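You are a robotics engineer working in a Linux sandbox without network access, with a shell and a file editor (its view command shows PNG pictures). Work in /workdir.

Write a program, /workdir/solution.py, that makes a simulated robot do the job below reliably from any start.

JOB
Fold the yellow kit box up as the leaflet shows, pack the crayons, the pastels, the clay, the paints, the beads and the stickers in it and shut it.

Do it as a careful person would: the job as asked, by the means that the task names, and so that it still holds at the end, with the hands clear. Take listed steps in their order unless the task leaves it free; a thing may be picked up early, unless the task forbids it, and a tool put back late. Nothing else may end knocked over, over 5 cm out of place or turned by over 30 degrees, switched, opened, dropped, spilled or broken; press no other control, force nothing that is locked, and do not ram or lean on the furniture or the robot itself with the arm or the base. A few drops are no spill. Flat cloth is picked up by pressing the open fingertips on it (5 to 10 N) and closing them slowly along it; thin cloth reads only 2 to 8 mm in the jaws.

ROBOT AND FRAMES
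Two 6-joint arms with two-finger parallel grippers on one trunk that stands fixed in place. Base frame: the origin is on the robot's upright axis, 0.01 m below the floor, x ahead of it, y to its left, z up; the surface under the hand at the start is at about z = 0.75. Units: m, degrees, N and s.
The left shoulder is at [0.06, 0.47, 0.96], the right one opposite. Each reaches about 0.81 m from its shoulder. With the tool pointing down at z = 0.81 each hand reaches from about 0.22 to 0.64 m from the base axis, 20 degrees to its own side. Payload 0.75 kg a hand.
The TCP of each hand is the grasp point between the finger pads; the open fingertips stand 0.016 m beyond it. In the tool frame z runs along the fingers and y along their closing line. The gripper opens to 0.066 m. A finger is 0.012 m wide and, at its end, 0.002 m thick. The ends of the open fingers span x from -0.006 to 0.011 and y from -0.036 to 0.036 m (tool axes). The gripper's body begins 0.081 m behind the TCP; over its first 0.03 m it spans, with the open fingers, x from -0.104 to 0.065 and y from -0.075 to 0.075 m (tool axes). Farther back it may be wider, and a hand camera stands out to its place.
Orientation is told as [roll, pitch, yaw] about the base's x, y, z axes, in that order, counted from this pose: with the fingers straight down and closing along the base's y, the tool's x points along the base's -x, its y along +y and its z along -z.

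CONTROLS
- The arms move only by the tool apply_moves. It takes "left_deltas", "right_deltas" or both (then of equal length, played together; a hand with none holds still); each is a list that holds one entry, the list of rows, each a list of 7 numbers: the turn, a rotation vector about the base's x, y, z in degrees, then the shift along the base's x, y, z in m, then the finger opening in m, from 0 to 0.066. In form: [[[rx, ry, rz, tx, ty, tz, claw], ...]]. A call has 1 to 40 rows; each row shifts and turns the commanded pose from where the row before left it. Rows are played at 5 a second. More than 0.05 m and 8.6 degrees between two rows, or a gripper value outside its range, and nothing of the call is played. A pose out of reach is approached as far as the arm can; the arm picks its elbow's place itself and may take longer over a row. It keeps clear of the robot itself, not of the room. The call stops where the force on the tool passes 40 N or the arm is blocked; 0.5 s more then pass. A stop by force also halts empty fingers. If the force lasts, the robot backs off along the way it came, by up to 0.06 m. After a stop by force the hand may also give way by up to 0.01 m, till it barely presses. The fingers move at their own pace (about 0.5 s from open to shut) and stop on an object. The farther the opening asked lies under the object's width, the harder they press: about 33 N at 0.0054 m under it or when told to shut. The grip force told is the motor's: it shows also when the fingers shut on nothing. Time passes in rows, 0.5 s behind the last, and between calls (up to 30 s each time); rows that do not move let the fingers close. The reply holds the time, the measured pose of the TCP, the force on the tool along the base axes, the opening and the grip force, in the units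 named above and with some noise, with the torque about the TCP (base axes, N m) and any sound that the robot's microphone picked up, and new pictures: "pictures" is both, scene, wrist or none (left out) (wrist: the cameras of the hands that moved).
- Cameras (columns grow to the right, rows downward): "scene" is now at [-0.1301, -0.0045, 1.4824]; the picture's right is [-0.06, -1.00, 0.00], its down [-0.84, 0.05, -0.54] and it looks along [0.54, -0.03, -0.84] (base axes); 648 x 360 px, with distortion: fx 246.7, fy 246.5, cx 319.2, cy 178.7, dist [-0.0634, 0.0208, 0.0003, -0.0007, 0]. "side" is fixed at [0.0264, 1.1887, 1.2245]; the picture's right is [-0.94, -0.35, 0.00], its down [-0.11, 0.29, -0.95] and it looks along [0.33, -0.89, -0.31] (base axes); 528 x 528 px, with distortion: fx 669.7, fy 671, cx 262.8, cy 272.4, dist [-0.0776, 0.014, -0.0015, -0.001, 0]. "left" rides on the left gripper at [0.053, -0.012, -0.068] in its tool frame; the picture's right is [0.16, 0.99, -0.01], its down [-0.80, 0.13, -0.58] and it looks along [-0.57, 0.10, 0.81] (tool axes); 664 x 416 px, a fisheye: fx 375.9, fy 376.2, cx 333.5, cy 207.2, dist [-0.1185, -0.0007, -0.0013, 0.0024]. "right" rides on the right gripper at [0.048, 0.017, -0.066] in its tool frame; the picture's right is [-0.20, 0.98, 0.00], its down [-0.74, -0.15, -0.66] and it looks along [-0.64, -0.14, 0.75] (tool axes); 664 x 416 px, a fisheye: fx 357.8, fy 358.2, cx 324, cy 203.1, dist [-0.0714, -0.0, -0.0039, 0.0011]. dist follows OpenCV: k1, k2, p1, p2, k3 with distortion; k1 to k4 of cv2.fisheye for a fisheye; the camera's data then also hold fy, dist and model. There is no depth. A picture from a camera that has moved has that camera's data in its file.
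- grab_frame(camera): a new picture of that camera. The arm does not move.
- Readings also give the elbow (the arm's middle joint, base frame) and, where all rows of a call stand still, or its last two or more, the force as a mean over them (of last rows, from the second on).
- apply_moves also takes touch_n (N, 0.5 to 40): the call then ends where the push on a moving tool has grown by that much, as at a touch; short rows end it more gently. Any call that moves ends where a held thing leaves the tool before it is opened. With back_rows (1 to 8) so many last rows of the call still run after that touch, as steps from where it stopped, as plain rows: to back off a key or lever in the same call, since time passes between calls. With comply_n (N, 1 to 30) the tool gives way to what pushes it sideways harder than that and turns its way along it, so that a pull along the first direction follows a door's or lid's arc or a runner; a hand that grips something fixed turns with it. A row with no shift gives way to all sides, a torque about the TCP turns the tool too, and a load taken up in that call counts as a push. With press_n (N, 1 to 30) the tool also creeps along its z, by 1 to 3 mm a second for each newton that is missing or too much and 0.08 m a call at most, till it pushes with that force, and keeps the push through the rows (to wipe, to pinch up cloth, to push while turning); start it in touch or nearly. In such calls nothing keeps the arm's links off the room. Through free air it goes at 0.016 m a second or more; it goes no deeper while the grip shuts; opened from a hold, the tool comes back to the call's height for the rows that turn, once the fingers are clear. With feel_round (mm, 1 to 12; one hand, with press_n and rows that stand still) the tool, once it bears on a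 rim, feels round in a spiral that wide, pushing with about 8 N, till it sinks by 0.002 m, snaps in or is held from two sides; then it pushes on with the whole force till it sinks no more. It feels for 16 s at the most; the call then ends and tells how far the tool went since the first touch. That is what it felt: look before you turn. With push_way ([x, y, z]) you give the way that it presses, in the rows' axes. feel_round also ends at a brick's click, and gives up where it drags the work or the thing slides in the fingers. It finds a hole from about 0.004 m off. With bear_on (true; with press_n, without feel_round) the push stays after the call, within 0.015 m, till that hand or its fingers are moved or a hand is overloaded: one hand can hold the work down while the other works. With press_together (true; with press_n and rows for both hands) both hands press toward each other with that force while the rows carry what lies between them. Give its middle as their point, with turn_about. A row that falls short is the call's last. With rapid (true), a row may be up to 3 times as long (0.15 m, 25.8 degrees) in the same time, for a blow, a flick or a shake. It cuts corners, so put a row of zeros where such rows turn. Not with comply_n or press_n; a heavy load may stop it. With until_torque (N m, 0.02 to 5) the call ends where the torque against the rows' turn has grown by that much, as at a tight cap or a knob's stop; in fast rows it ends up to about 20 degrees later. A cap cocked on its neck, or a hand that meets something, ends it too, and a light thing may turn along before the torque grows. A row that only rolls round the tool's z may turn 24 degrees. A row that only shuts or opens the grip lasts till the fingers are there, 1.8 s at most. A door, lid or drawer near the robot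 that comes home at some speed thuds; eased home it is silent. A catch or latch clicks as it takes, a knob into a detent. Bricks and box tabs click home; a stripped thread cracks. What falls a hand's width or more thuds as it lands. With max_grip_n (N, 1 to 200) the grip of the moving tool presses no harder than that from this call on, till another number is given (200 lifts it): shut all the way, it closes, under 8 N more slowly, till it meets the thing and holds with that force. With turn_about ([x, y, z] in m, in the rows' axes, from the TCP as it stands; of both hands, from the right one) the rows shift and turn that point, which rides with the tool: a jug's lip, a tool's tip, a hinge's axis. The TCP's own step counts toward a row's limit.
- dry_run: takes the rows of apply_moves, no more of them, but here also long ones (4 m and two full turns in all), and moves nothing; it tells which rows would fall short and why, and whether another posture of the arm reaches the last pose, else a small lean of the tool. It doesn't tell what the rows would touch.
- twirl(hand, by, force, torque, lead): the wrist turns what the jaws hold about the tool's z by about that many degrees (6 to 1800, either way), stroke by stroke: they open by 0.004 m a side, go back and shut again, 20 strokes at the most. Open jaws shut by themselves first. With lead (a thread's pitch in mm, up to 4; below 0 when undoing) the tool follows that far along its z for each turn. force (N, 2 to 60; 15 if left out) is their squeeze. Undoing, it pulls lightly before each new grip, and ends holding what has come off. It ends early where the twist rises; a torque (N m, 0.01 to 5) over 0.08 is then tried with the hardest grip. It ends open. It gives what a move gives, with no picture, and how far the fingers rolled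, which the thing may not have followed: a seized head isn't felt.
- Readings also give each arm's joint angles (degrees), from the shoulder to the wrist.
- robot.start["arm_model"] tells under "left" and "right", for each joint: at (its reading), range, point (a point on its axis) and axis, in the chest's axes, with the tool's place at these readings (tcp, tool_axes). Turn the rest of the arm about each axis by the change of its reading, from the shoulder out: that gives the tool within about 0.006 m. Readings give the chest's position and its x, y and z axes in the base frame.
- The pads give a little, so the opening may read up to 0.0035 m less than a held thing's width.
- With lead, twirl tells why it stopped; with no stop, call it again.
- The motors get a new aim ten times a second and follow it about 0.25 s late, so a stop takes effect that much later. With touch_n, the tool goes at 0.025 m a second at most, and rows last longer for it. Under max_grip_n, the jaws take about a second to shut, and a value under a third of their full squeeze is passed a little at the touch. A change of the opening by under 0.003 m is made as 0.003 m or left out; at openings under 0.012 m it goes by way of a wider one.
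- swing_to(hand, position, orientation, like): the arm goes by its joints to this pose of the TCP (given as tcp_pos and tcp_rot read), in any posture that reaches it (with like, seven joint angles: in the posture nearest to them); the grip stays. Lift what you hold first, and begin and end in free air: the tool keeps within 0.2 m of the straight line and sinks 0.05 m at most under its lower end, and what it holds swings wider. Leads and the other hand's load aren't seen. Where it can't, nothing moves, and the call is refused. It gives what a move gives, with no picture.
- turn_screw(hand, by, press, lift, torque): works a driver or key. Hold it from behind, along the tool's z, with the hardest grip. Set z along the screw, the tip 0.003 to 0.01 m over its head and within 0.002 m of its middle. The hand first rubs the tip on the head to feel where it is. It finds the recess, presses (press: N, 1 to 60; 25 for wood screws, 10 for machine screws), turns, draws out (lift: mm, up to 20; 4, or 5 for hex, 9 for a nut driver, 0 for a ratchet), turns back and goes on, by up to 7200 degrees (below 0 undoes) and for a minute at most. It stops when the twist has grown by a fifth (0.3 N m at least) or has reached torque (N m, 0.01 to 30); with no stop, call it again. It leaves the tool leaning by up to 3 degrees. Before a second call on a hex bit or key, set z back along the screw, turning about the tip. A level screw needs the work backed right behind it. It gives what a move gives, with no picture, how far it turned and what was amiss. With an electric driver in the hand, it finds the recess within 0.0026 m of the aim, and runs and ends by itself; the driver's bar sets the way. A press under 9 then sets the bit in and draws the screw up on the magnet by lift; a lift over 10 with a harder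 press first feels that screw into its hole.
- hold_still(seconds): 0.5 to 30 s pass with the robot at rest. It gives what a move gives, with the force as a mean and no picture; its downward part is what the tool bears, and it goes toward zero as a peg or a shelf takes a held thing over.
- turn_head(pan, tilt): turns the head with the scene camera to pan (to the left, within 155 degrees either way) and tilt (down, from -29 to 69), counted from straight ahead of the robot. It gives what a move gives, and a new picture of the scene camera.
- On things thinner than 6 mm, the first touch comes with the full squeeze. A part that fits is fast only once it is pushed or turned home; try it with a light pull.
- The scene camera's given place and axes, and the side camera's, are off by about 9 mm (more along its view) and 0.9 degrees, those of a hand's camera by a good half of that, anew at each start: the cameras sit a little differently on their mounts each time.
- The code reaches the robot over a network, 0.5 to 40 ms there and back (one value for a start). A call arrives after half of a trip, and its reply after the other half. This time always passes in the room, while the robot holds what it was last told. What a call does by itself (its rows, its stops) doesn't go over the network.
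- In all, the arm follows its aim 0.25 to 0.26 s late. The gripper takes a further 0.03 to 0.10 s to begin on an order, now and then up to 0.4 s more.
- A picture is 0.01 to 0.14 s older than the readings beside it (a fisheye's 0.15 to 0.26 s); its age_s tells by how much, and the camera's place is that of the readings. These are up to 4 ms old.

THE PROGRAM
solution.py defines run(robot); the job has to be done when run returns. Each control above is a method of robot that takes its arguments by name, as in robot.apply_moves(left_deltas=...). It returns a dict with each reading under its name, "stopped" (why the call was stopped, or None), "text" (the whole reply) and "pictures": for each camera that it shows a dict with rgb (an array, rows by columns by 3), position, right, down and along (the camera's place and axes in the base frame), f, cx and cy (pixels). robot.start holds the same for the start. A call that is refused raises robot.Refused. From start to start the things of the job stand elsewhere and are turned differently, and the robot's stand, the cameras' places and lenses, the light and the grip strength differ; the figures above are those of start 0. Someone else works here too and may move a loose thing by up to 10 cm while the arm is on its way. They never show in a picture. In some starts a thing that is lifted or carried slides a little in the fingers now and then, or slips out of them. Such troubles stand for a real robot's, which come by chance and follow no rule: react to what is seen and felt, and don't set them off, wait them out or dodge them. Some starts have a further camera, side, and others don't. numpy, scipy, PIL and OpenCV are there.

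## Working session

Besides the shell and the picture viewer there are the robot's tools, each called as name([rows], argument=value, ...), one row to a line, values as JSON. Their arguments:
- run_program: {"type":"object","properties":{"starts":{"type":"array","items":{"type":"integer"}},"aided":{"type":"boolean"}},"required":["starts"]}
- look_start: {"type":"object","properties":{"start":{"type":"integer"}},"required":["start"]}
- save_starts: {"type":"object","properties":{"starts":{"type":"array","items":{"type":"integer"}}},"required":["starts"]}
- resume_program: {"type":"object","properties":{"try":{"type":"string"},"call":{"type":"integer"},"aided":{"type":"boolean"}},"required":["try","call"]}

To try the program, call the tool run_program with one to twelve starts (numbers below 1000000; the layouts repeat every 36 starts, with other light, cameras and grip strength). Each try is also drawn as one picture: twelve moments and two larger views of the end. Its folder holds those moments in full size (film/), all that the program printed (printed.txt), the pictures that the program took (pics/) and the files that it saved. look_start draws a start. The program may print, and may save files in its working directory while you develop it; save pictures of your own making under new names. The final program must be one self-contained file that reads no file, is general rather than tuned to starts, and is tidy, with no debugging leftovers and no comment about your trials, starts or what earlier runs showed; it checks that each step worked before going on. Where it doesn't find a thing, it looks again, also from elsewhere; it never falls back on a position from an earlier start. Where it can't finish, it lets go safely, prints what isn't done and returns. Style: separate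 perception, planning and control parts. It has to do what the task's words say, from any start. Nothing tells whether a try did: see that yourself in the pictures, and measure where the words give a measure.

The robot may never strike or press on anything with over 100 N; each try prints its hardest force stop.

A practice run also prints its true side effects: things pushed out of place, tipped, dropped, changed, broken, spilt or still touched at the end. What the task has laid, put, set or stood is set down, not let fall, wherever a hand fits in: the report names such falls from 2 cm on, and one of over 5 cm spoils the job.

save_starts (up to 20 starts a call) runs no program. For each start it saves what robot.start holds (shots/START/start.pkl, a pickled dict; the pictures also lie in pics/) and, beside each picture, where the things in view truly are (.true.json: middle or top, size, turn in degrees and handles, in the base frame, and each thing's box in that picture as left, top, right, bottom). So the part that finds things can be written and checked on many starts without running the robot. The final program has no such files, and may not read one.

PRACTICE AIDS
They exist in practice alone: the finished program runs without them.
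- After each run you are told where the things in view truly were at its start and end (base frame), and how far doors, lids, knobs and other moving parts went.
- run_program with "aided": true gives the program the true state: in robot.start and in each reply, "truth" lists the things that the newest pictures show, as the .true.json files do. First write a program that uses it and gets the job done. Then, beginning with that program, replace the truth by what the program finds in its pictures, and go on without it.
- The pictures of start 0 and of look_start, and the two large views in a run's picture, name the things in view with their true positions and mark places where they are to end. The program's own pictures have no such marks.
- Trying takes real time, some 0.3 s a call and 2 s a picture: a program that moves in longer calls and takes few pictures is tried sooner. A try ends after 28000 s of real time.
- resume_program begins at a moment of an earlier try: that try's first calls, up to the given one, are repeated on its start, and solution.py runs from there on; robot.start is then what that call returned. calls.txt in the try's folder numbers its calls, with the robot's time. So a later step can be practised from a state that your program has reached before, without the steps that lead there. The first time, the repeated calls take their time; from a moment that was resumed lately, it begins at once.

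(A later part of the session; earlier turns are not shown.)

```bash
cd /workdir && cat src/57_steps.py src/70_job.py src/65_watch.py
```

```text
# ======================================================================================
# Planning: the steps, and where the box has to stand for them
# ======================================================================================
LEANS = (-40, -30, -20, -10, 0, 10, 20, 30, 40)
HOLD_SPOTS = {"floor": (-0.06, -0.02, 0.02, 0.06), "lid": (0.17, 0.2, 0.26), "front": (-0.04, -0.01), "back": (0.06, 0.17)}
MIDDLE = np.array([0.38, 0.03])  # where both hands reach the box well
EASY = 3.0  # a cost at which moving the box is not worth while
# `outcome` holds the angles that a step leaves behind; it has worked if the first of them is `least` or more.
Step = namedtuple("Step", "hands make choices touched spot outcome least")


def family(name):
    """A panel, its parent and all that hangs on it."""
    members = [name]
    for child in HINGES:
        if PANELS[child].parent in members:
            members.append(child)
    return members + [PANELS[name].parent]


def side_step(side):
    name = side + " side"
    choices = dict(along=(-0.07, -0.04, -0.01, 0.01, 0.04, 0.07), lean=LEANS, flip=FLIPS, last_tilt=(0, 20))
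    return Step(HANDS, partial(flap_folding, name=name, bend=148 * DEG, press=7), choices, family(name), "floor",
                {name: 86, side + " front ear": -10, side + " back ear": -12}, 74)


def ear_step(name, bend):
    hand, spot = ("left", "back") if "front" in name else ("right", "front")
    choices = dict(lean=(0, 10, 20, 30), bearing=(-75, -50, -25, 0, 25, 50, 75), flip=FLIPS)
    touched = family(name) + ["floor", "front wall", "wall top", "inner wall", "back wall", "lid"]
    return Step([hand], partial(ear_folding, name=name, bend=bend * DEG), choices, touched, spot, {name: 0.58 * bend}, 55)


def lid_part_step(name, bend, press, least):
    along = (-0.05, -0.025, 0, 0.025, 0.05) if name == "lid flap" else (-0.025, 0, 0.025, 0.05)
    choices = dict(along=along, lean=LEANS, flip=FLIPS, last_tilt=(-20, 0, 20))
    return Step(["right"], partial(flap_folding, name=name, bend=bend * DEG, press=press), choices, family("lid"), "lid",
                {name: 0.6 * bend}, least)


RAISE_FRONT = Step(["left"], front_raising, dict(along=(-0.025, 0, 0.025), lean=LEANS, flip=FLIPS, last_tilt=(0, 20)),
                   family("front wall"), "floor", {"front wall": 52, "wall top": 41, "inner wall": 41}, 38)
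LOCK_FRONT = Step(["left"], front_locking, dict(lean=LEANS, flip=FLIPS, tilt=(-10, 0, 10)),
                  family("front wall") + ["left front ear", "right front ear"], "floor",
                  dict.fromkeys(["front wall", "wall top", "inner wall", "left side", "right side",
                                 "left front ear", "right front ear"], 90), 80)
LIFT_LID = Step(["right"], lid_lifting,
                dict(name=("left lid wing", "right lid wing"), along=(0, 0.025), pitch=(5, 15, 25, 35), flip=FLIPS),
                ["lid", "left lid wing", "right lid wing"], "wall", {"back wall": 16}, 10)
SWING_LID = Step(["right"], lid_swinging, dict(along=(-0.02, 0, 0.02), lean=LEANS, flip=FLIPS, tilt=(38, 45)),
                 NAMES, "wall", {"lid": 70, "back wall": 86}, 55)
TUCK_FLAP = Step(["left"], flap_tucking, dict(lean=LEANS, flip=FLIPS), NAMES, "behind",
                 {"lid": 93, "back wall": 88, "lid flap": 86}, 84)
FOLDING = [[side_step(side) for side in HANDS],
           [ear_step(side + " front ear", 135) for side in HANDS],
           [RAISE_FRONT],
           [LOCK_FRONT],
           [ear_step(side + " back ear", 145) for side in HANDS],
           [lid_part_step(side + " lid wing", 162, 3, 89) for side in HANDS] + [lid_part_step("lid flap", 88, 0, 40)]]


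def holds(world, hand, spot):
    if spot == "behind":
        return Options(world, hand, backing, dict(lean=(30, 40, 50), spin=FLIPS), NAMES)
    if spot == "wall":
        return Options(world, hand, wall_holding, dict(along=(0.03, 0.04, 0.05), lean=(30, 38, 46), flip=FLIPS),
                       family("front wall") + ["right front ear"])
    flat = [name for name, frame in panel_frames(world.angles).items() if frame[2, 2] > 0.99]
    choices = dict(x=(-0.04, 0.0, 0.04), y=HOLD_SPOTS[spot], lean=(15, 28, 38), bearing=(-50, -25, 0, 25, 50), spin=(0, 180))
    return Options(world, hand, holding, choices, flat)


def lookouts(world, hand):
    places = {"left": (-0.08,), "right": (0.22,)}[hand]
    return Options(world, hand, surveying, dict(y=places, height=(0.26, 0.36), lean=(24, 36), bearing=range(-100, 101, 25),
                                                spin=(0, 180)), margin=0.02)


def pairings(world, steps):
    """The options of the working and of the holding hand for each of some steps of one kind."""
    holders = {hand: holds(world, other(hand), steps[0].spot) for hand in steps[0].hands}
    return [(step, Options(world, hand, step.make, step.choices, step.touched), holders[hand])
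            for step in steps for hand in step.hands]


def placements(world):
    """Motions that slide the box to another place on the table without touching the leaflet or the robot, and their costs."""
    room, box = Room(world), world.box
    names, frames, halves = (each[len(PANELS):] for each in (room.names, room.frames({}), room.halves))
    packs = np.array([name in PACKS for name in names])
    rim = transform(inverse(box), world.edge_points()[::6])
    for dx, dy, turn in itertools.product(np.linspace(-0.125, 0.125, 11), np.linspace(-0.16, 0.16, 9), np.linspace(-40, 40, 9)):
        goal = pose(box[:3, 3] + (dx, dy, 0), rotation(Z * turn * DEG) @ box[:3, :3])
        if goal[0, 0] < -0.7 and within(world.table_outline, transform(goal, PANELS["floor"].outline), -0.01).all():
            sweep = np.array([transform(blend(box, goal, share), rim) for share in np.linspace(0, 1, 7)])
            gaps = solid_gaps(np.pad(sweep, ((0, 0), (0, 0), (0, 1))), frames, halves).min(2)
            if np.all(gaps[:, ~packs] > np.minimum(gaps[0, ~packs] - MM, 0.012)):
                travel = np.linalg.norm(sweep[-1] - sweep[0], axis=1).max()
                straying = np.diff(np.linalg.norm([box[:2, 3] - MIDDLE, goal[:2, 3] - MIDDLE], axis=1))[0]
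                yield travel * (4 + 25 * np.mean(gaps[1:, packs] < 0.005, 0).sum()) + 3 * straying, goal @ inverse(box)


def plan_drag(world, motion):
    standing = [name for name in ("left side", "right side") if world.angles[name] > 65 * DEG]
    choices = dict(name=standing, along=(-0.05, 0, 0.05), lean=(-35, -18, 0, 18, 35), flip=FLIPS)
    plans = [plan for hand in HANDS for plan in Options(world, hand, partial(dragging, motion=motion), choices, NAMES + list(PACKS)).plans()]
    return cheapest(plans)


def better_placement(world, rough_cost, full_cost, least):
    """The drag to a place of the box at which a step costs less than `least`, the drag included, or None."""
    best, tried = None, 0
    for bound, cost, motion in sorted(((cost + rough_cost(motion), cost, motion) for cost, motion in placements(world)),
                                      key=lambda entry: entry[0]):
        tried += 1
        if bound + 0.02 * tried >= least:
            break
        cost += full_cost(motion)
        drag = cost < least and plan_drag(world, motion)
        if drag and cost + 0.3 * drag.cost < least:
            best, least = drag, cost + 0.3 * drag.cost
    return best


def reach_cost(pairs, motion):
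    return min(sum(options.reach(motion)[1].min(initial=np.inf) for options in pair) for _, *pair in pairs)


# ======================================================================================
# The job
# ======================================================================================
SETTING_TIME = 6  # seconds for which a crease is held so that it keeps its share of the bend
OVERSHOOT = 11 * MM  # a pushing finger that gets this far beyond its aim has lost the card


class Job:
    def __init__(self, arms):
        self.arms, self.world, self.watcher = arms, arms.world, Watcher(arms)

    def make_room(self, *steps):
        """Plans the easiest of some steps; slides the box first if the hands cannot do it well where it stands."""
        for drags_left in (3, 2, 1, 0):
            pairs = pairings(self.world, steps)
            team = best_team(self.world, pairs)
            drag = team.cost > EASY and drags_left and better_placement(
                self.world, partial(reach_cost, pairs), lambda motion: best_team(self.world, pairs, motion).cost, team.cost - 0.5)
            if not drag:
                break
            self.drag(drag)
        if team is NO_TEAM:
            raise Failure("there is no room for both hands")
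        return team[1:]

    def drag(self, plan):
        self.begin(plan)
        self.play("grip", plan, max_grip_n=25, rest=4)
        self.play("drag", plan, rest=1)
        self.world.move_box(plan.make.keywords["motion"])
        self.play("release", plan, max_grip_n=200)
        self.play("leave", plan)
        self.watcher.survey()

    def play(self, phase, *plans, **options):
        paths = {plan.hand: plan.stroke[phase] for plan in plans if phase in plan.stroke}
        if paths:
            self.arms.move(paths, **options)

    def begin(self, *plans):
        self.arms.swing({**{hand: (PARKED[hand], OPEN) for hand in HANDS},
                         **{plan.hand: self.arms.first_station(plan) for plan in plans}})
        self.play("approach", *plans, rest=1)
        self.arms.settle(plans[0].hand)

    def hold_down(self, worker, holder):
        """The holding hand presses the box down and leans against the push that is to come."""
        pushes = [point.load * [1, 1, 0, 0, 0, 0] for phase in worker.stroke.values() for point in phase]
        hold = holder.stroke["hold"][0]
        self.arms.land({plan.hand: plan.stroke["land"][0] for plan in (worker, holder) if "land" in plan.stroke})
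        self.play("grip", holder, rest=3)
        self.arms.move({holder.hand: [hold, hold._replace(load=hold.load - 0.5 * max(pushes, key=np.linalg.norm))]})

    def pry(self, worker):
        """Gets the outer finger under a flat flap's edge and lifts it; tells whether the flap came along."""
        arms, hand, jog = self.arms, worker.hand, worker.stroke["jog"][0]
        inward, table = unit(jog.load[:3] * [1, 1, 0]), arms.lower_finger(hand)[2]
        wanted = jog.tip[2, 3] - worker.stroke["land"][0].tip[2, 3]
        self.play("wedge", worker)
        R.say('wedge %.1f in %.1f' % ((arms.lower_finger(hand)[2] - table) / MM, arms.miss(hand) @ inward / MM))
        if arms.miss(hand) @ inward > OVERSHOOT:
            return False
        for _ in range(4):
            arms.move({hand: [jog]}, rest=1)
            rise = arms.lower_finger(hand)[2] - table
            R.say('rise %.1f in %.1f' % (rise / MM, arms.miss(hand) @ inward / MM))
            if rise > 0.65 * wanted:
                break
            jog = shifted(jog, (wanted - rise) * Z)
        if arms.miss(hand) @ inward < OVERSHOOT:
            arms.offsets[hand] = arms.offsets[hand] + np.clip(arms.miss(hand) @ inward, -5 * MM, 5 * MM) * inward
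        for phase in ("back", "wedge", "lift", "retreat", "wedge", "lift"):
            self.play(phase, worker)
        return arms.miss(hand) @ inward < OVERSHOOT

    def fold(self, worker, holder):
        self.begin(worker, holder)
        self.hold_down(worker, holder)
        if "wedge" in worker.stroke:
            for _ in range(4):
                if self.pry(worker):
                    break
                self.play("retreat", worker)
                self.arms.land({worker.hand: worker.stroke["land"][0]})
        else:
            self.play("grip", worker, rest=3)
            self.play("lift", worker)
        self.play("fold", worker)
        self.arms.wait(SETTING_TIME)
        self.play("unload", worker)
        self.play("leave", worker)
        self.play("leave", holder)

    def lock_front(self, worker, holder):
        self.begin(worker, holder)
        self.hold_down(worker, holder)
        self.play("fold", worker)
        clicks = self.arms.clicks
        for _ in range(4):
            for phase, grip in (("close", 30), ("squeeze", 30), ("rock", 30), ("right", 30), ("right", 10), ("drag", 10), ("home", 20), ("reopen", 20)):
                self.play(phase, worker, max_grip_n=grip, rest=7)
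            if self.arms.clicks > clicks:
                break
        self.play("leave", worker, max_grip_n=200)
        self.play("leave", holder)

    def work_off(self, steps):
        """Does steps, the easiest first, till the pictures show that each has worked."""
        for _ in range(len(steps) + 2):
            step, worker, holder = self.make_room(*steps)
            (self.lock_front if step is LOCK_FRONT else self.fold)(worker, holder)
            self.watcher.survey(step.outcome)
            steps = [each for each in steps if each is not step or not self.has_worked(step)]
            if not steps:
                return
        raise Failure(f"the {next(iter(steps[0].outcome))} does not stay folded")

    def has_worked(self, step):
        return self.world.angles[next(iter(step.outcome))] >= step.least * DEG


# ======================================================================================
# Control: looking
# ======================================================================================
CALIBRATION_VIEWS = 7


class Watcher:
    """Takes the cameras to where they see what is needed and keeps the world up to date."""

    def __init__(self, arms):
        self.arms, self.world, self.robot = arms, arms.world, arms.robot

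    def overview(self, pan=0):
        self.arms.swing({hand: (PARKED[hand], OPEN) for hand in HANDS})
        return self.arms.views(self.robot.turn_head(pan=pan, tilt=52))[0]

    def note_things(self, view):
        self.world.things.update(find_packs(view, self.world, PACKS))
        leaflet = find_leaflet(view, self.world.eye(view), self.world.table)
        if leaflet:
            self.world.things["leaflet"] = leaflet

    def survey(self, expected=None):
        """Finds the box anew, first from the head and then with both hands; `expected` are angles in degrees."""
        world, expected = self.world, {name: angle * DEG for name, angle in (expected or {}).items()}
        changes = {name: angle - world.angles[name] for name, angle in expected.items()}
        world.expect(expected)
        scene = self.overview()
        locate_box(world, [scene], changes, far=True)
        self.note_things(scene)
        team = best_team(world, [(None, *(lookouts(world, hand) for hand in HANDS))])
        plans = (team.worker, team.holder) if team is not NO_TEAM else ()
        self.arms.swing({plan.hand: self.arms.first_station(plan) for plan in plans}, rest=3)
        world.expect(expected)
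        R.say('agreeing', locate_box(world, self.arms.look(*(plan.hand for plan in plans)) or [scene], changes))

    def calibration_postures(self, hand):
        """Postures as unlike each other as can be, from all of which the hand sees the flat blank."""
        targets = {"left": (-0.08, 0.03), "right": (0.05, 0.22)}[hand]
        choices = dict(target=[y * Y for y in targets], distance=(0.22, 0.3), lean=(10, 25, 40),
                       bearing=range(-120, 121, 40), spin=range(-150, 151, 60))
        tips = np.array([plan.stroke["approach"][0].tip for plan in Options(self.world, hand, viewing, choices, margin=0.04).plans()
                         if plan.cost < 1.8])
        options = self.world.joints_for(hand, tips[(tips @ self.world.mounts[hand])[:, 2, 2] < -0.65])
        chosen = [options[0]]
        while len(chosen) < CALIBRATION_VIEWS:
            chosen.append(options[np.argmax(cdist(options, chosen, "seuclidean", V=options.var(0)).min(1))])
        return sorted(chosen, key=lambda q: q[5])

    def calibrate(self):
        world = self.world
        for view in self.arms.views(self.robot.start):
            if view.camera in HANDS:
                given = inverse(world.kinematics[view.camera].read_tcp(self.robot.start)) @ view.given_pose
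                world.mounts[view.camera] = fit_mount(view, given)
        for pan in (0, 25, -25):
            scene = self.overview(pan)
            score, x, y, yaw = search_blank(scene, scene.given_pose)
            if score > 0.5:
                break
        else:
            raise Failure("the flat box is not to be seen")
        world.state[world.slots["box"]] = 0, 0, yaw, x, y, TABLE_GUESS
        self.note_things(scene)
        views = [scene]
        for hand in HANDS:
            for q in self.calibration_postures(hand):
                self.arms.swing({other(hand): (PARKED[other(hand)], OPEN), hand: (q, OPEN)}, rest=3)
                views += self.arms.look(hand)
        guesses = [align_to_blank(view, inverse(world.box) @ world.eye(view)) for view in views]
        agreeing = world.refine(views, match_outline, (4, 4, 4, 8, 5, 3, 3), guesses)
        R.say('agreeing', agreeing)
        world.table_outline = find_table(scene, world.eye(scene), world.table)
        self.note_things(scene)
```

```bash
cd /workdir && cat src/50_plan.py src/60_control.py
```

```text
# ======================================================================================
# Planning: reach and clearance
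#
# A stroke is a dict of phases, each a list of waypoints. It begins and ends in free air.
# ======================================================================================
FAST, MEDIUM, SLOW = 0.035, 0.012, 0.005  # metres a row
Waypoint = namedtuple("Waypoint", "tip width pace load angles heading", defaults=(MEDIUM, NO_LOAD, None, None))
Plan = namedtuple("Plan", "cost hand stroke spheres make")
PARKED = {"left": DEG * np.array([-15, 5, 80, 0, 85, 0]), "right": DEG * np.array([15, 5, 80, 0, 85, 0])}
LEAST_CLEARANCE, GOOD_CLEARANCE = 1 * MM, 18 * MM
UNMOVED = np.eye(4)


def shortfall(value, good, worst):
    """0 where a value is good, rising to 1 where it is at its worst."""
    return np.maximum((good - value) / (good - worst), 0) ** 2


def cheapest(plans):
    return min(plans, key=lambda plan: plan.cost, default=None)


def posture_cost(q):
    margins = np.minimum(q - JOINT_RANGE[0], JOINT_RANGE[1] - q) / DEG
    elbow, wrist = q[..., 2] / DEG, q[..., 4] / DEG
    cost = shortfall(margins, 25, 4).sum(-1) + 2 * shortfall(elbow, 60, 24) + shortfall(elbow, 112, 140) + shortfall(wrist, 25, 5)
    return np.where((margins.min(-1) < 4) | (elbow < 24) | (wrist < 5), np.inf, cost)


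def sphere_gap(first, second):
    return np.min(cdist(first[:, :3], second[:, :3]) - first[:, 3:] - second[:, 3])


def solid_gaps(spheres, frames, halves):
    """Gaps [moment, solid, sphere]; the solids are given by their inverse poses and half sizes."""
    local = spheres[:, None, :, :3] @ frames[..., :3, :3].swapaxes(-1, -2) + frames[..., None, :3, 3]
    return np.linalg.norm(np.maximum(np.abs(local) - halves[:, None], 0), axis=-1) - spheres[:, None, :, 3]


class Room:
    """Tells how far the arms are from everything else."""

    def __init__(self, world):
        self.world, self.known_frames = world, {}
        solids = world.solids({})
        self.names, self.halves = list(solids), np.array([solid.size / 2 for solid in solids.values()])

    def frames(self, angles):
        key = tuple((name, round(angle, 2)) for name, angle in angles.items())
        if key not in self.known_frames:
            self.known_frames[key] = np.linalg.inv([solid.pose for solid in self.world.solids(angles).values()])
        return self.known_frames[key]

    def spheres(self, hand, tips, joints, widths):
        """For each moment, spheres around the fingers, the hand and the forearm: x, y, z, radius."""
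        tcps, spheres = tips @ inverse(TIP), hand_spheres(widths, self.world.mounts[hand])
        spheres[..., :3] = spheres[..., :3] @ tcps[:, :3, :3].swapaxes(1, 2) + tcps[:, None, :3, 3]
        forearm = np.full((len(tips), 6, 4), 0.038)
        forearm[..., :3] = np.linspace(tcps[:, :3, 3] - WRIST_TO_TCP * tcps[:, :3, 2],
                                       self.world.kinematics[hand].elbows(joints), 7, axis=1)[:, 1:]
        return np.concatenate([spheres, forearm], 1)

    def clearances(self, spheres, touched=(), angles=({},), motion=UNMOVED):
        """For each moment, the least distance to the table and the things on it; the fingers may touch those named."""
        frames = np.array([self.frames(each or {}) for each in angles])
        frames[:, :len(PANELS)] = frames[:, :len(PANELS)] @ inverse(motion)
        gaps = solid_gaps(spheres, frames, self.halves)
        gaps[:, [name in touched for name in self.names], :FINGER_SPHERES] = np.inf
        heights = spheres[..., 2] - spheres[..., 3] - self.world.table
        return np.minimum(gaps.min((1, 2)), heights[:, FINGER_SPHERES if touched else 0:].min(1))

    def lifted(self, hand, q, height):
        """Joints at which the hand has risen and drawn back a little toward its shoulder."""
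        tip = self.world.tip(hand, q)
        back = unit((self.world.kinematics[hand].shoulder - tip[:3, 3]) * [1, 1, 0])
        higher = self.world.joints_for(hand, pose(height * (Z + 0.3 * back)) @ tip, q)
        return q if posture_cost(higher) == np.inf else higher

    def route(self, starts, goals):
        """Stations (joints and opening for both hands) of a clear way through free air."""
        ways = {}
        for hand in HANDS:
            (first, opening), (last, width) = starts[hand], goals.get(hand, starts[hand])
            ways[hand] = [[first, first, last, last], [first, last, last, last], [first, first, first, last]]
            for height in (0.04, 0.1):
                up, over = self.lifted(hand, first, height), self.lifted(hand, last, height)
                ways[hand] += [[first, up, over, last]]
            ways[hand] += [[first, up, PARKED[hand], last], [first, PARKED[hand], over, last]]
            ways[hand] = [self.trace(hand, list(zip(way, (opening, opening, width, width))))
                          for way in ways[hand][:None if hand in goals else 1]]
        options = []
        for left, right in itertools.product(*ways.values()):
            gaps = np.array([sphere_gap(a, b) for a, b in zip(left.spheres, right.spheres)])
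            options.append((left.cost + right.cost + 30 * max(min(gaps[0], gaps[-1], 0.03) - gaps.min(), 0), left, right))
        _, left, right = min(options, key=lambda option: option[0])
        return [dict(zip(HANDS, stations)) for stations in zip(left.stroke[1:], right.stroke[1:])]

    def trace(self, hand, stations):
        states = np.array([np.r_[q, width] for q, width in stations])
        length = np.abs(np.diff(states, axis=0)).max(1).sum()
        states = np.concatenate(np.linspace(states[:-1], states[1:], 12, axis=1))
        spheres = self.spheres(hand, np.array([self.world.tip(hand, q) for q in states[:, :6]]), states[:, :6], states[:, 6])
        gaps = self.clearances(spheres)
        return Plan(0.05 * length + 50 * max(min(gaps[0], gaps[-1], 0.025) - gaps.min(), 0), hand, stations, spheres, None)


def key_waypoints(stroke):
    """The waypoints of a stroke without those that hardly differ from the one before."""
    kept = []
    for phase in stroke.values():
        for point in phase:
            least = 0.004 if point is phase[-1] else 0.02
            if not kept or np.linalg.norm((point.tip - kept[-1].tip) * [0.06, 0.06, 0.06, 1]) > least:
                kept.append(point)
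    return kept


class Options:
    """The ways in which one hand might do a stroke: one for each combination of the choices."""

    def __init__(self, world, hand, make, choices, touched=(), margin=0.0):
        self.world, self.hand, self.touched, self.margin, self.room = world, hand, touched, margin, Room(world)
        makers = [partial(make, world, hand, **dict(zip(choices, values))) for values in itertools.product(*choices.values())]
        drafts = [Plan((maker.keywords.get("lean", 0) / 55) ** 2, hand, maker(), None, maker) for maker in makers]
        self.drafts = [draft for draft in drafts if draft.stroke]
        self.waypoints = [key_waypoints(draft.stroke) for draft in self.drafts]
        self.tips = np.array([point.tip for points in self.waypoints for point in points]).reshape(-1, 4, 4)
        self.firsts = np.cumsum([0] + [len(points) for points in self.waypoints])[:-1]

    def reach(self, motion):
        """The joints at all waypoints and the cost of each way's postures, were the box moved by `motion`."""
        joints = self.world.joints_for(self.hand, motion @ self.tips)
        jumps = np.abs(joints - np.roll(joints, 1, 0)).max(1) > 100 * DEG
        jumps[self.firsts] = False
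        costs = np.maximum.reduceat(np.where(jumps, np.inf, posture_cost(joints)), self.firsts)
        return joints, costs + [draft.cost for draft in self.drafts]

    def plans(self, motion=UNMOVED):
        """The ways that are within reach and clear of everything else, the best first."""
        joints, costs = self.reach(motion)
        found = []
        for draft, points, first, cost in zip(self.drafts, self.waypoints, self.firsts, costs):
            if cost == np.inf or not all(within(self.world.table_outline, (motion @ point.tip)[:3, 3], 0.045)
                                         for point in draft.stroke.get("land", ())):
                continue
            part = slice(first, first + len(points))
            spheres = self.room.spheres(self.hand, motion @ self.tips[part], joints[part], [point.width for point in points])
            clearance = self.room.clearances(spheres, self.touched, [point.angles for point in points], motion).min() - self.margin
            if clearance > LEAST_CLEARANCE:
                cost += 3 * shortfall(clearance, GOOD_CLEARANCE, 0) + 0.02 * np.abs(joints[first] - PARKED[self.hand]).sum()
                found.append(draft._replace(cost=cost, spheres=spheres.reshape(-1, 4)))
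        return sorted(found, key=lambda plan: plan.cost)


def strain(world, worker, holder):
    """How nearly the working hand turns or tips the box under the holding one."""
    hold = holder.stroke.get("hold", holder.stroke["approach"])[0]
    if not hold.load[2] < -1:
        return 0
    levers, forces = np.array([(point.tip[:3, 3] - hold.tip[:3, 3], point.load[:3]) for phase in worker.stroke.values()
                               for point in phase]).transpose(1, 0, 2)
    forces[:, 2] = np.maximum(forces[:, 2], 0)
    torques = cross(levers, forces)
    bearing = transform(inverse(world.box), hold.tip[:3, 3] + cross(Z, torques) / (forces[:, 2:] + hold.load[2]))
    return (np.abs(torques[:, 2]).max() / 0.8) ** 2 + shortfall(np.abs(bearing[:, 0]).max(), 0.05, 0.11)


Team = namedtuple("Team", "cost step worker holder")
NO_TEAM = Team(np.inf, None, None, None)


def best_team(world, pairings, motion=UNMOVED):
    """The best plans for a working and a holding hand that keep clear of each other.

    Each pairing is a step with the Options of both hands.
    """
    best = NO_TEAM
    for step, working, holding in pairings:
        workers = working.plans(motion)
        holders = holding.plans(motion) if workers else []
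        for worker in workers:
            for holder in holders:
                if worker.cost + holder.cost >= best.cost - 0.3:
                    break
                if sphere_gap(worker.spheres[::7], holder.spheres) > 8 * MM:
                    gap = sphere_gap(worker.spheres, holder.spheres)
                    cost = worker.cost + holder.cost + 3 * shortfall(gap, 35 * MM, 8 * MM)
                    if gap > 8 * MM and cost < best.cost:
                        best = cheapest([best, Team(cost + strain(world, worker, holder), step, worker, holder)])
    return best


# ======================================================================================
# Control
# ======================================================================================
Row = namedtuple("Row", "q width load heading", defaults=(None,))


class Servo:
    """Leads one soft arm's command by its sag and its friction, so that the joints arrive where they should."""

    def __init__(self, kinematics, reply):
        self.kinematics = kinematics
        self.read(reply)
        self.target = Row(self.q, OPEN, NO_LOAD)
        self.lean, self.bias = np.zeros(6), np.zeros(6)
        self.command = kinematics.forward(self.aim(self.q) + START_LEAD)

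    def read(self, reply):
        self.q = self.kinematics.read_joints(reply)
        self.width = reply[self.kinematics.hand + "_width"]

    def aim(self, q):
        load = self.kinematics.gravity_load(q)
        return q - SAG_PER_LOAD * load + self.lean * (FRICTION + FRICTION_PER_LOAD * np.abs(load)) + self.bias

    def loaded(self, row):
        return row.q + self.kinematics.deflection(row.q, row.load)

    def advance(self, row):
        """The robot's row of seven numbers that leads on to this target."""
        loaded = self.loaded(row)
        if row.heading is None:
            change = (loaded - self.loaded(self.target)) / (0.04 * DEG) + (loaded - row.q) / (0.5 * DEG)
        else:
            change = 0.25 * np.sign(self.kinematics.solve(pose(MM * row.heading) @ self.kinematics.forward(row.q), row.q) - row.q)
        self.lean = np.clip(self.lean + change, -1, 1)
        self.bias *= np.exp(-np.abs(row.q - self.target.q)[:5].max() / (40 * DEG))
        command = self.kinematics.forward(self.aim(loaded))
        turn = rotation_vector(command[:3, :3] @ self.command[:3, :3].T) / DEG
        deltas = np.r_[turn, command[:3, 3] - self.command[:3, 3], row.width]
        self.target, self.command = row, command
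        return deltas

    def push(self):
        """The force with which the fingertips push, from how far the joints lag behind their aims."""
        compliance = np.stack([self.kinematics.deflection(self.q, axis) for axis in np.eye(6)[:3]], 1)
        return np.linalg.lstsq(compliance, self.loaded(self.target) - self.q, rcond=None)[0]

    def correct(self):
        """Learns from where the joints came to rest in free air."""
        error = self.target.q - self.q
        off = np.abs(error) > DEG * np.array([0.08, 0.08, 0.12, 0.2, 0.2, 0.5])
        self.bias += np.clip(error, -DEG, DEG) * off * np.where(error * self.lean > 0, 0.8, 0.3)
        self.lean = np.sign(error) * off

    def recover(self):
        """After a stop the robot has put its command back to where the arm stands."""
        self.target = Row(self.q, self.target.width, NO_LOAD)
        self.lean, self.bias = np.zeros(6), np.zeros(6)
        self.command = self.kinematics.forward(self.aim(self.q))


class Arms:
    """Moves the fingertips of both hands along true paths and takes pictures."""

    def __init__(self, robot, world):
        self.robot, self.world = robot, world
        self.servos = {hand: Servo(world.kinematics[hand], robot.start) for hand in HANDS}
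        self.offsets, self.clicks = dict.fromkeys(HANDS, 0 * Z), 0

    def tip(self, hand):
        return self.world.tip(hand, self.servos[hand].q)

    def target(self, hand):
        return self.world.tip(hand, self.servos[hand].target.q)

    def miss(self, hand):
        return self.tip(hand)[:3, 3] - self.target(hand)[:3, 3]

    def lower_finger(self, hand):
        tip, width = self.tip(hand), self.servos[hand].width
        return tip[:3, 3] - np.sign(tip[2, 1]) * tip[:3, 1] * width / 2

    def views(self, reply):
        joints = {hand: servo.q for hand, servo in self.servos.items()}
        widths = {hand: servo.width for hand, servo in self.servos.items()}
        return [View(camera, picture, joints, widths) for camera, picture in reply["pictures"].items()
                if camera != "side"]

    def look(self, *cameras):
        return [view for camera in cameras for view in self.views(self.robot.grab_frame(camera=camera))]

    def note(self, reply):
        """Takes in the readings of a reply; raises if the robot stopped."""
        self.clicks += reply["text"].count("click")
        for servo in self.servos.values():
            servo.read(reply)
            if reply["stopped"]:
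                servo.recover()
        if reply["stopped"]:
            raise (Slip if "left the tool" in reply["stopped"] else Failure)(reply["stopped"])
        return reply

    def wait(self, seconds):
        self.note(self.robot.hold_still(seconds=seconds))

    def play(self, rows, rest=0, carrying=False, **options):
        """Plays equally long lists of rows, one for each hand that moves. A slip ends them only if `carrying`."""
        rows = {hand: part + part[-1:] * rest for hand, part in rows.items()}
        deltas = np.array([[self.servos[hand].advance(row) for row in part] for hand, part in rows.items()])
        size = np.maximum(np.linalg.norm(deltas[..., :3], axis=2) / 8.5, np.linalg.norm(deltas[..., 3:6], axis=2) / 0.049)
        pieces = np.maximum(np.ceil(size.max(0)), 1).astype(int)
        deltas[..., :6] /= pieces[None, :, None]
        deltas = np.round(np.repeat(deltas, pieces, 1), 9)
        both = {hand: rows.get(hand, [servo.target] * len(pieces)) for hand, servo in self.servos.items()}
        for first in range(0, deltas.shape[1], 40):
            lists = {hand + "_deltas": [part[first:first + 40].tolist()] for hand, part in zip(rows, deltas)}
            try:
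                self.note(self.robot.apply_moves(**lists, **options))
            except Slip as stop:
                if carrying:
                    raise
                played = first + int(re.findall(r"row (\d+)", f"{stop} row 40")[0])
                done = min(np.searchsorted(np.cumsum(pieces), played), len(pieces) - 1)
                return self.play({hand: part[done:] for hand, part in both.items()}, carrying=len(pieces) == 1, **options)

    def move(self, paths, rest=0, **options):
        """Follows straight lines through waypoints; the hands reach their n-th waypoints together."""
        rows = {hand: [self.servos[hand].target] for hand in paths}
        for leg in zip(*([shifted(goal, self.offsets[hand]) for goal in path] for hand, path in paths.items())):
            starts = [self.world.tip(hand, rows[hand][-1].q) for hand in paths]
            count = 1
            for start, goal in zip(starts, leg):
                distance, angle = separation(start, goal.tip)
                count = max(count, int(np.ceil(max(distance / goal.pace, angle / min(7 * DEG, 8 * goal.pace)) - 0.2)))
            for hand, start, goal in zip(paths, starts, leg):
                before = rows[hand][-1]
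                for share in np.arange(1, count + 1) / count:
                    q = self.world.joints_for(hand, blend(start, goal.tip, share), rows[hand][-1].q)
                    if q[2] < KINK + DEG or np.any(q < JOINT_RANGE[0]) or np.any(q > JOINT_RANGE[1]):
                        raise Failure(f"the {hand} hand cannot reach its way")
                    rows[hand].append(Row(q, before.width + share * (goal.width - before.width),
                                          before.load + share * (goal.load - before.load), goal.heading))
        self.play({hand: part[1:] for hand, part in rows.items()}, rest, **options)

    def land(self, goals):
        """Lets the hands sink under their waypoints' loads till they bear; later moves keep to the height found."""
        self.offsets.update({hand: self.offsets[hand] * [1, 1, 0] + LANDING * Z for hand in goals})
        for _ in range(8):
            if not goals:
                return
            self.move({hand: [goal] for hand, goal in goals.items()}, rest=1)
            for hand in goals:
                self.offsets[hand] = self.offsets[hand] + self.miss(hand) * Z
            goals = {hand: goal for hand, goal in goals.items() if abs(self.miss(hand)[2]) > 0.5 * MM}

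    def swing(self, goals, rest=0):
        """Moves by the joints through free air; `goals` holds joint angles and an opening for a hand."""
        self.offsets.update(dict.fromkeys(goals, 0 * Z))
        before = {hand: self.servos[hand].target[:2] for hand in HANDS}
        rows = {hand: [] for hand in HANDS}
        for station in Room(self.world).route(before, goals):
            count = 0
            for hand in HANDS:
                tips = [self.world.tip(hand, q) for q in np.linspace(before[hand][0], station[hand][0], 9)]
                distance, angle = 8 * np.max([separation(a, b) for a, b in zip(tips, tips[1:])], 0)
                count = max(count, int(np.ceil(max(distance / 0.042, angle / (8 * DEG), 1e-3))))
            for hand in HANDS:
                rows[hand] += [Row(q, station[hand][1], NO_LOAD)
                               for q in np.linspace(before[hand][0], station[hand][0], count + 1)[1:]]
            before = station
        self.play({hand: rows[hand] for hand in goals}, rest)

    def first_station(self, plan):
        first = plan.stroke["approach"][0]
        return self.world.joints_for(plan.hand, first.tip), first.width

    def settle(self, *hands, within=1.5 * MM):
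        """Works off what is left of the hands' errors in free air."""
        for _ in range(4):
            off = [hand for hand in hands if np.linalg.norm(self.miss(hand)) > within]
            if not off:
                return
            for hand in off:
                self.servos[hand].correct()
            self.play({hand: [self.servos[hand].target] for hand in off}, rest=1)
```

```bash
cd /workdir && cat src/30_box.py src/46_locate.py src/47_things.py; grep -n "^def \|^class \|^[A-Z_, ]* = \|    def " src/10_geometry.py src/20_arm.py src/40_vision.py src/45_estimate.py | cut -d: -f3- | cut -c1-150
```

```text
# ======================================================================================
# Model of the box: origin under the middle of its floor, x to its right side, y to its back
# ======================================================================================
CARD = 0.003
HALF_WIDTH, HALF_DEPTH, WALL, LID = 0.0965, 0.0915, 0.05, 0.1746
EAR_CREASE = 0.0883
Panel = namedtuple("Panel", "parent pivot axis outline creases")


def make_panels():
    """The blank's panels as they lie flat. `creases` numbers the outline's edges that are not cut."""
    def symmetric(half):
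        return half + [(-x, y) for x, y in half[::-1]]

    panels = {
        "floor": Panel(None, (0, 0), X, symmetric([(0.0965, -0.0915), (0.0965, 0.0915)]), (0, 1, 2, 3)),
        "front wall": Panel("floor", (0, -0.0915), -X, symmetric([(0.097, -0.1415), (0.097, -0.0915)]), (1, 3)),
        "wall top": Panel("front wall", (0, -0.1415), -X, symmetric([(0.094, -0.1485), (0.094, -0.1415)]), (1, 3)),
        "inner wall": Panel("wall top", (0, -0.1485), -X, symmetric(
            [(0.036, -0.195), (0.038, -0.1975), (0.068, -0.1975), (0.07, -0.195), (0.0905, -0.195),
             (0.0935, -0.1485)]), (5,)),
        "back wall": Panel("floor", (0, 0.0915), X, symmetric([(0.097, 0.0915), (0.097, 0.1417)]), (1, 3)),
        "lid": Panel("back wall", (0, 0.1417), X, symmetric([(0.094, 0.1417), (0.094, 0.3148)]), (0, 1, 2, 3)),
        "lid flap": Panel("lid", (0, 0.3148), X, symmetric([(0.09, 0.3148), (0.0785, 0.357)]), (3,)),
    }
    sided = {
        "side": Panel("floor", (0.0965, 0), -Y, [(0.0965, -0.0883), (0.1465, -0.0883), (0.1465, 0.0883),
                                                 (0.0965, 0.0883)], (0, 2, 3)),
        "front ear": Panel("side", (0.122, -0.0883), -X, [(0.1, -0.0883), (0.1, -0.1465), (0.135, -0.1465),
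                                                          (0.1447, -0.127), (0.1447, -0.0883)], (4,)),
        "back ear": Panel("side", (0.122, 0.0883), X, [(0.145, 0.0883), (0.145, 0.125), (0.135, 0.1445),
                                                       (0.1, 0.1445), (0.1, 0.0883)], (4,)),
        "lid wing": Panel("lid", (0.092, 0.228), -Y, [(0.094, 0.147), (0.108, 0.153), (0.122, 0.168),
                                                      (0.1365, 0.193), (0.1367, 0.291), (0.094, 0.3088)], (5,)),
    }
    for side, sign in (("right", 1), ("left", -1)):
        for name, panel in sided.items():
            panels[f"{side} {name}"] = Panel(
                f"{side} side" if panel.parent == "side" else panel.parent, (sign * panel.pivot[0], panel.pivot[1]),
                panel.axis * [1, sign, 1], [(sign * x, y) for x, y in panel.outline], panel.creases)
    return {name: panel._replace(pivot=np.array([*panel.pivot, CARD / 2]),
                                 outline=np.array([[x, y, CARD / 2] for x, y in panel.outline]))
            for name, panel in panels.items()}


PANELS = make_panels()
NAMES = list(PANELS)
HINGES = NAMES[1:]
FLAT_SOLIDS = {name: Solid(pose((panel.outline.min(0) + panel.outline.max(0)) / 2), np.ptp(panel.outline, axis=0) + CARD * Z)
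               for name, panel in PANELS.items()}


def panel_frames(angles):
    """For each panel, the pose that carries it from the flat blank to its folded place."""
    frames = {"floor": np.eye(4)}
    for name in HINGES:
        panel = PANELS[name]
        frames[name] = frames[panel.parent] @ turn_about(panel.pivot, panel.axis, angles.get(name, 0.0))
    return frames


def sample_edges(step=0.004):
    """Points along the panels' edges: place, outward direction, the panel's number and whether the edge is cut."""
    samples = []
    for number, panel in enumerate(PANELS.values()):
        for edge, (start, end) in enumerate(zip(panel.outline, np.roll(panel.outline, -1, 0))):
            length = np.linalg.norm(end - start)
            outward = cross(unit(end - start), Z)
            outward *= np.sign(outward @ (start - panel.outline.mean(0)))
            if length >= 0.008:
                samples += [(start + unit(end - start) * along, outward, number, edge not in panel.creases)
                            for along in np.linspace(0.003, length - 0.003, max(1, int(length / step)))]
    return [np.array(column) for column in zip(*samples)]


EDGE_POINTS, EDGE_OUTWARDS, EDGE_OWNERS, EDGE_CUT = sample_edges()
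SLIT = (np.abs(np.abs(EDGE_POINTS[:, 0]) - 0.0985) < 0.002) & (np.abs(EDGE_POINTS[:, 1]) < 0.146)
BLANK_RIM = EDGE_CUT & ~SLIT


# ======================================================================================
# Perception: the box while it is being folded
# ======================================================================================
SHRINK = 2


def box_mask(view, eye, points, shrink=1):
    """What the panels, given by their edge points, cover in a picture."""
    return view.cover(eye, np.split(points, np.flatnonzero(np.diff(EDGE_OWNERS)) + 1), shrink)


def match_silhouette(view, eye, poses, reach):
    """Finds the edges and creases at which the folded box shows against the table."""
    frames = poses[EDGE_OWNERS]
    points = np.einsum("nij,nj->ni", frames[:, :3, :3], EDGE_POINTS) + frames[:, :3, 3]
    outwards, faces = np.einsum("nij,nj->ni", frames[:, :3, :3], EDGE_OUTWARDS), frames[:, :3, 2]
    covered = box_mask(view, eye, points)
    pixels, normals = view.edge_pixels(eye, points, cross(faces, outwards), outwards)
    facing = np.sign(np.sum((view.project(eye, points + MM * faces) - pixels) * normals, 1))
    points = points + CARD / 2 * facing[:, None] * faces
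    pixels = view.project(eye, points)
    profiles = Profiles(pixels, normals, reach)
    card, table = profiles.flanks(view.backdrop)
    found, offsets = profiles.peak(profiles.slope(view.rgb[..., 2]), (card > 0.5) & (table < -0.5))
    found &= sample(covered, pixels[:, None] + normals[:, None] * [[2], [4], [reach + 3]]).max(1) == 0
    return points[found], EDGE_OWNERS[found], (pixels + normals * offsets[:, None])[found], normals[found]


def locate_box(world, views, changes, far=False):
    """Updates the box's place and its creases. They may have gone any part of the way that `changes` tells."""
    eyes = [world.eye(view) for view in views]
    rim = np.concatenate(np.linspace(world.table_outline, np.roll(world.table_outline, 1, 0), 30, axis=1)[::-1])
    backdrops = [view.backdrop[::SHRINK, ::SHRINK] * view.cover(eye, [rim], SHRINK) for view, eye in zip(views, eyes)]
    change = np.zeros(len(world.state))
    change[world.slots["hinges"]] = [changes.get(name, 0) for name in HINGES]

    def overlap(state):
        world.state = state
        points = world.edge_points()
        return sum(np.vdot(backdrop, box_mask(view, eye, points, SHRINK)) for view, eye, backdrop in zip(views, eyes, backdrops))

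    place = world.slots["box"][2:5]
    best = max(world.state + np.outer(np.arange(-1, 0.25, 0.1), change), key=overlap)
    strides = np.r_[np.eye(len(best))[place] * [[5], [1], [1]], [8 * change]]
    for size in MM * np.array([32, 16, 8, 4, 2][0 if far else 3:]):
        for _ in range(12):
            start, best = best, max([best, *(best + size * strides), *(best - size * strides)], key=overlap)
            if best is start:
                break
    world.state = best
    spreads = np.full(len(best), 1e-6)
    spreads[place] = 3 * DEG, 10 * MM, 10 * MM
    spreads[world.slots["hinges"]] += 2 * DEG * (np.abs(world.part("hinges")) > 3 * DEG)
    world.covariance = np.diag((spreads + 0.1 * np.abs(change)) ** 2)
    return world.refine(views, match_silhouette, (8, 6, 4, 3, 3))


# ======================================================================================
# Perception: the packs and the leaflet
# ======================================================================================
LOOKALIKES = {"paints": ["card"], "crayons": ["paints"], "beads": ["crayons"]}
LEAFLET_SIZE, LEAFLET_LEAN = np.array([0.004, 0.42, 0.3]), 30 * DEG


def rectangle(length, width, yaw):
    """A turned rectangle as a mask of plan cells."""
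    x, y, _ = np.moveaxis(CELL * np.mgrid[-20:21, -20:21, :1].transpose(1, 2, 3, 0)[:, :, 0] @ rotation(Z * yaw), -1, 0)
    return ((np.abs(x) < length / 2) & (np.abs(y) < width / 2)).astype(np.float32)


def average(plan, mask):
    return cv2.filter2D(plan, -1, mask / mask.sum(), borderType=cv2.BORDER_CONSTANT)


def find_pack(view, eye, name, ground, allowed=True):
    """A pack that lies at the height `ground` within the allowed pixels, as a solid, or None."""
    size = PACKS[name].size
    pixels = plan_pixels(view, eye, ground + size[2] / 2)
    own = sample((view.mask(name) + 0.7 * view.mask(*LOOKALIKES.get(name, ()))) * allowed, pixels)
    bare = sample(view.mask("table"), pixels)
    best = (-np.inf,)
    for yaw in np.arange(0, 180, 15) * DEG:
        ring = rectangle(*size[:2] + 0.04, yaw) - rectangle(*size[:2] + 0.016, yaw)
        scores = (average(own, rectangle(*size[:2], yaw)) - average(own, ring)) * np.minimum(average(bare, ring) / 0.55, 1)
        best = max(best, (scores.max(), *PLAN[np.unravel_index(np.argmax(scores), scores.shape)], yaw))
    if best[0] < 0.4:
        return None
    return fit_pack(view, eye, name, ground, *best[1:])


def fit_pack(view, eye, name, ground, x, y, yaw):
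    """Fits a pack's place and size to how far its patch of colour reaches in each direction."""
    def solid(values):
        size = PACKS[name].size * values[3]
        return Solid(level_pose(*values[:2], ground + size[2] / 2, values[2]), size)

    start = np.array([x, y, yaw, 1])
    colour = view.chroma[view.silhouette(eye, corners(solid([x, y, yaw, 0.8])))]
    rivals = np.min([np.abs(view.chroma - view.tints[other]) for other in ("table", "card", "grey")], 0)
    patch = np.abs(view.chroma - np.median(colour.real) - 1j * np.median(colour.imag)) < np.minimum(rivals, 0.35)
    patch &= view.silhouette(eye, corners(solid(start)._replace(size=PACKS[name].size + (0.03, 0.03, 0))))
    patch = cv2.morphologyEx(patch.astype(np.uint8), cv2.MORPH_CLOSE, np.ones((5, 5)))
    _, parts, stats, _ = cv2.connectedComponentsWithStats(cv2.morphologyEx(patch, cv2.MORPH_OPEN, np.ones((3, 3))))
    if len(stats) < 2:
        return None
    large = 1 + np.flatnonzero(stats[1:, cv2.CC_STAT_AREA] > 0.1 * stats[1:, cv2.CC_STAT_AREA].max())
    directions = polar(np.arange(0, 360, 5) * DEG)
    reach = (np.argwhere(np.isin(parts, large))[:, ::-1] @ directions).max(0) + 0.5

    def misfit(values):
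        return np.r_[(view.project(eye, corners(solid(values))) @ directions).max(0) - reach, 45 * (values[3] - 1)]

    fits = [least_squares(misfit, start + (0, 0, turn, 0), loss="soft_l1", x_scale=(MM, MM, DEG, 0.02))
            for turn in (0, np.pi / 2)]
    best = min(fits, key=lambda fit: fit.cost).x
    return solid(best) if 0.75 < best[3] < 1.18 else None


def find_packs(view, world, names):
    """Those of the named packs that the picture shows on the table."""
    eye, found = world.eye(view), {}
    allowed = ~view.silhouette(eye, *(transform(frame, panel.outline) for frame, panel in zip(world.panel_poses(), PANELS.values())))
    for name in (name for name in PACKS if name in names):
        pack = find_pack(view, eye, name, world.table, allowed)
        if pack:
            found[name] = pack
            allowed &= ~view.silhouette(eye, corners(pack))
    return found


def find_table(view, eye, table):
    """The outline of as much of the table's top as the picture shows."""
    plan = sample(view.mask("table"), plan_pixels(view, eye, table)) > 0.5
    _, parts, stats, _ = cv2.connectedComponentsWithStats(cv2.morphologyEx(plan.astype(np.uint8), cv2.MORPH_OPEN, np.ones((7, 7))))
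    large = (parts > 0) & (stats[parts, cv2.CC_STAT_AREA] > 0.25 * stats[1:, cv2.CC_STAT_AREA].max())
    hull = cv2.convexHull(PLAN[large].astype(np.float32))[:, 0]
    return np.c_[hull, np.full(len(hull), table)]


def find_leaflet(view, eye, table):
    """The leaflet as a leaning slab, from where its white lower edge stands on the table, or None."""
    pixels = plan_pixels(view, eye, table)
    lit = np.median(view.brightness[view.mask("table") > 0])
    plan = sample(view.mask("grey") * (view.brightness > 0.8 * lit) - view.mask("table"), pixels)
    half = LEAFLET_SIZE[1] / 2
    along = np.linspace(0.01 - half, half - 0.01, 40)
    white = [(x, y, 0) for x in (0.005, 0.012) for y in along]
    bare = [(-x, y, 0) for x, y, _ in white] + [(x, side * (half + y), 0) for x in (0.005, 0.012)
                                                 for side in (1, -1) for y in np.arange(0.01, 0.07, 0.01)]
    score, x, y, yaw = search_plan(plan, np.array(white + bare), np.repeat([1, -1], [len(white), len(bare)]), range(-60, 61))
    if score < 0.5:
        return None
    return Solid(level_pose(x, y, table, yaw) @ pose(axes=rotation(Y * LEAFLET_LEAN)) @ pose(LEAFLET_SIZE * Z / 2), LEAFLET_SIZE)


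DEG = np.pi / 180
MM = 0.001
X, Y, Z = np.eye(3)
NO_LOAD = np.zeros(6)  # force and torque
HANDS = ("left", "right")
class Failure(Exception):
class Slip(Failure):
def other(hand):
def unit(v):
def cross(a, b, forward=np.array([1, 2, 0]), back=np.array([2, 0, 1])):
def polar(angle):
def wrap(angle):
def rotation(vector):
def rotation_vector(matrix):
def pose(position=(0, 0, 0), axes=np.eye(3)):
def small_pose(twist):
def inverse(frame):
def transform(frame, points):
def turn_about(point, axis, angle):
def blend(start, end, share):
def separation(start, end):
def corners(solid):
def level_pose(x, y, z, yaw):
def within(outline, points, margin=0.0):
OPEN = 0.066
TOOL_DOWN = np.diag([-1.0, 1.0, -1.0])
TIP = pose((0.0027, 0, 0.016))  # middle of the fingertips in the tool frame
UPPER_ARM = np.array([0.05955, 0, 0.3])
KINK = np.arctan2(UPPER_ARM[0], UPPER_ARM[2])
FOREARM = 0.3
WRIST_TO_TCP = 0.1997
JOINT_RANGE = DEG * np.array([[-175, -104, 2, -175, -105, -175], [175, 70, 178, 175, 126, 175]])
JOINT_STIFFNESS = np.array([43.0, 265, 227, 78, 37, 10.4])  # N m / rad
SAG_PER_LOAD = DEG * np.array([0, 2.57, 1.70, 3.59, 3.22, 0])
FRICTION = DEG * np.array([0.06, -0.06, 0.11, 0.15, 0.17, 0.18])
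FRICTION_PER_LOAD = DEG * np.array([0, 2.01, 0.79, 1.72, 1.07, 0])
START_LEAD = DEG * np.array([0, 0.22, 0.05, 0, 0, 0])
BASE_PLATE = Solid(pose((-0.015, 0, 0.8)), np.array([0.4, 1.2, 0.07]))
class Kinematics:
    def __init__(self, hand):
    def chain(self, q):
    def forward(self, q):
    def solve(self, tcp, near=None):
    def elbows(self, joints):
    def read_tcp(self, reply):
    def read_joints(self, reply):
    def gravity_load(self, q):
    def deflection(self, q, load):
def finger_section(height, width):
FINGER = MM * np.array([(2.4, 2, 12, 5), (1.6, 4.5, 2, 8), (6, 8, -12, 8), (-5, 8, -12, 8), (9, 12, -27, 10),
FINGER_SPHERES = 2 * len(FINGER)
BODY = MM * np.array([(x, y, -80, 19) for x in (-11, 13) for y in (-60, -30, 0, 30, 60)]
FINGER_EDGES = np.concatenate([finger_section(height, 0) - TIP[:3, 3] for height in np.arange(0, 0.06, MM)])
def hand_spheres(widths, mount):
PACKS = {"crayons": Pack(MM * np.array([87, 51.5, 18]), 5, 0.68), "pastels": Pack(MM * np.array([75, 43, 19]), 214, 0.62),
COLOURS = [*PACKS, "table", "card", "grey", "dark"]
def tint(hue, saturation):
class View:
    def __init__(self, camera, picture, joints, widths):
    def chroma(self):
    def tints(self):
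        def typical(first, last, least, default):
    def labels(self):
    def mask(self, *colours):
    def backdrop(self):
    def pixels(self, local):
    def project(self, eye, points):
    def silhouette(self, eye, *bodies):
    def cover(self, eye, outlines, shrink=1):
    def edge_pixels(self, eye, points, tangents, outwards):
def sample(image, pixels):
class Profiles:
    def __init__(self, pixels, normals, reach):
    def flanks(self, image):
    def slope(self, image):
    def peak(self, strength, allowed):
def finger_edges(width):
def fit_mount(view, mount):
TABLE_GUESS = 0.745
CELL = 0.004
PLAN = np.mgrid[0:1:CELL, -0.8:0.8:CELL].transpose(1, 2, 0)
class World:
    SPREADS = {
    VIEW_SPREAD = np.repeat([0.12 * DEG, 0.5 * MM], 3)
    def __init__(self, kinematics):
    def part(self, name):
    def box(self):
    def angles(self):
    def table(self):
    def expect(self, angles):
    def solids(self, angles):
    def base(self, hand):
    def tip(self, hand, q):
    def joints_for(self, hand, tip, near=None):
    def eye(self, view):
    def panel_poses(self):
    def edge_points(self):
    def move_box(self, motion):
    def twists(self, measure, slots):
    def camera_slots(self, view):
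    def refine(self, views, match, reaches, guesses=None):
def match_outline(view, eye, poses, reach):
def card_evidence(view, blur):
def outline_probes():
def plan_pixels(view, eye, height):
def search_plan(plan, probes, expected, yaws):
def search_blank(view, eye):
def align_to_blank(view, eye):
```

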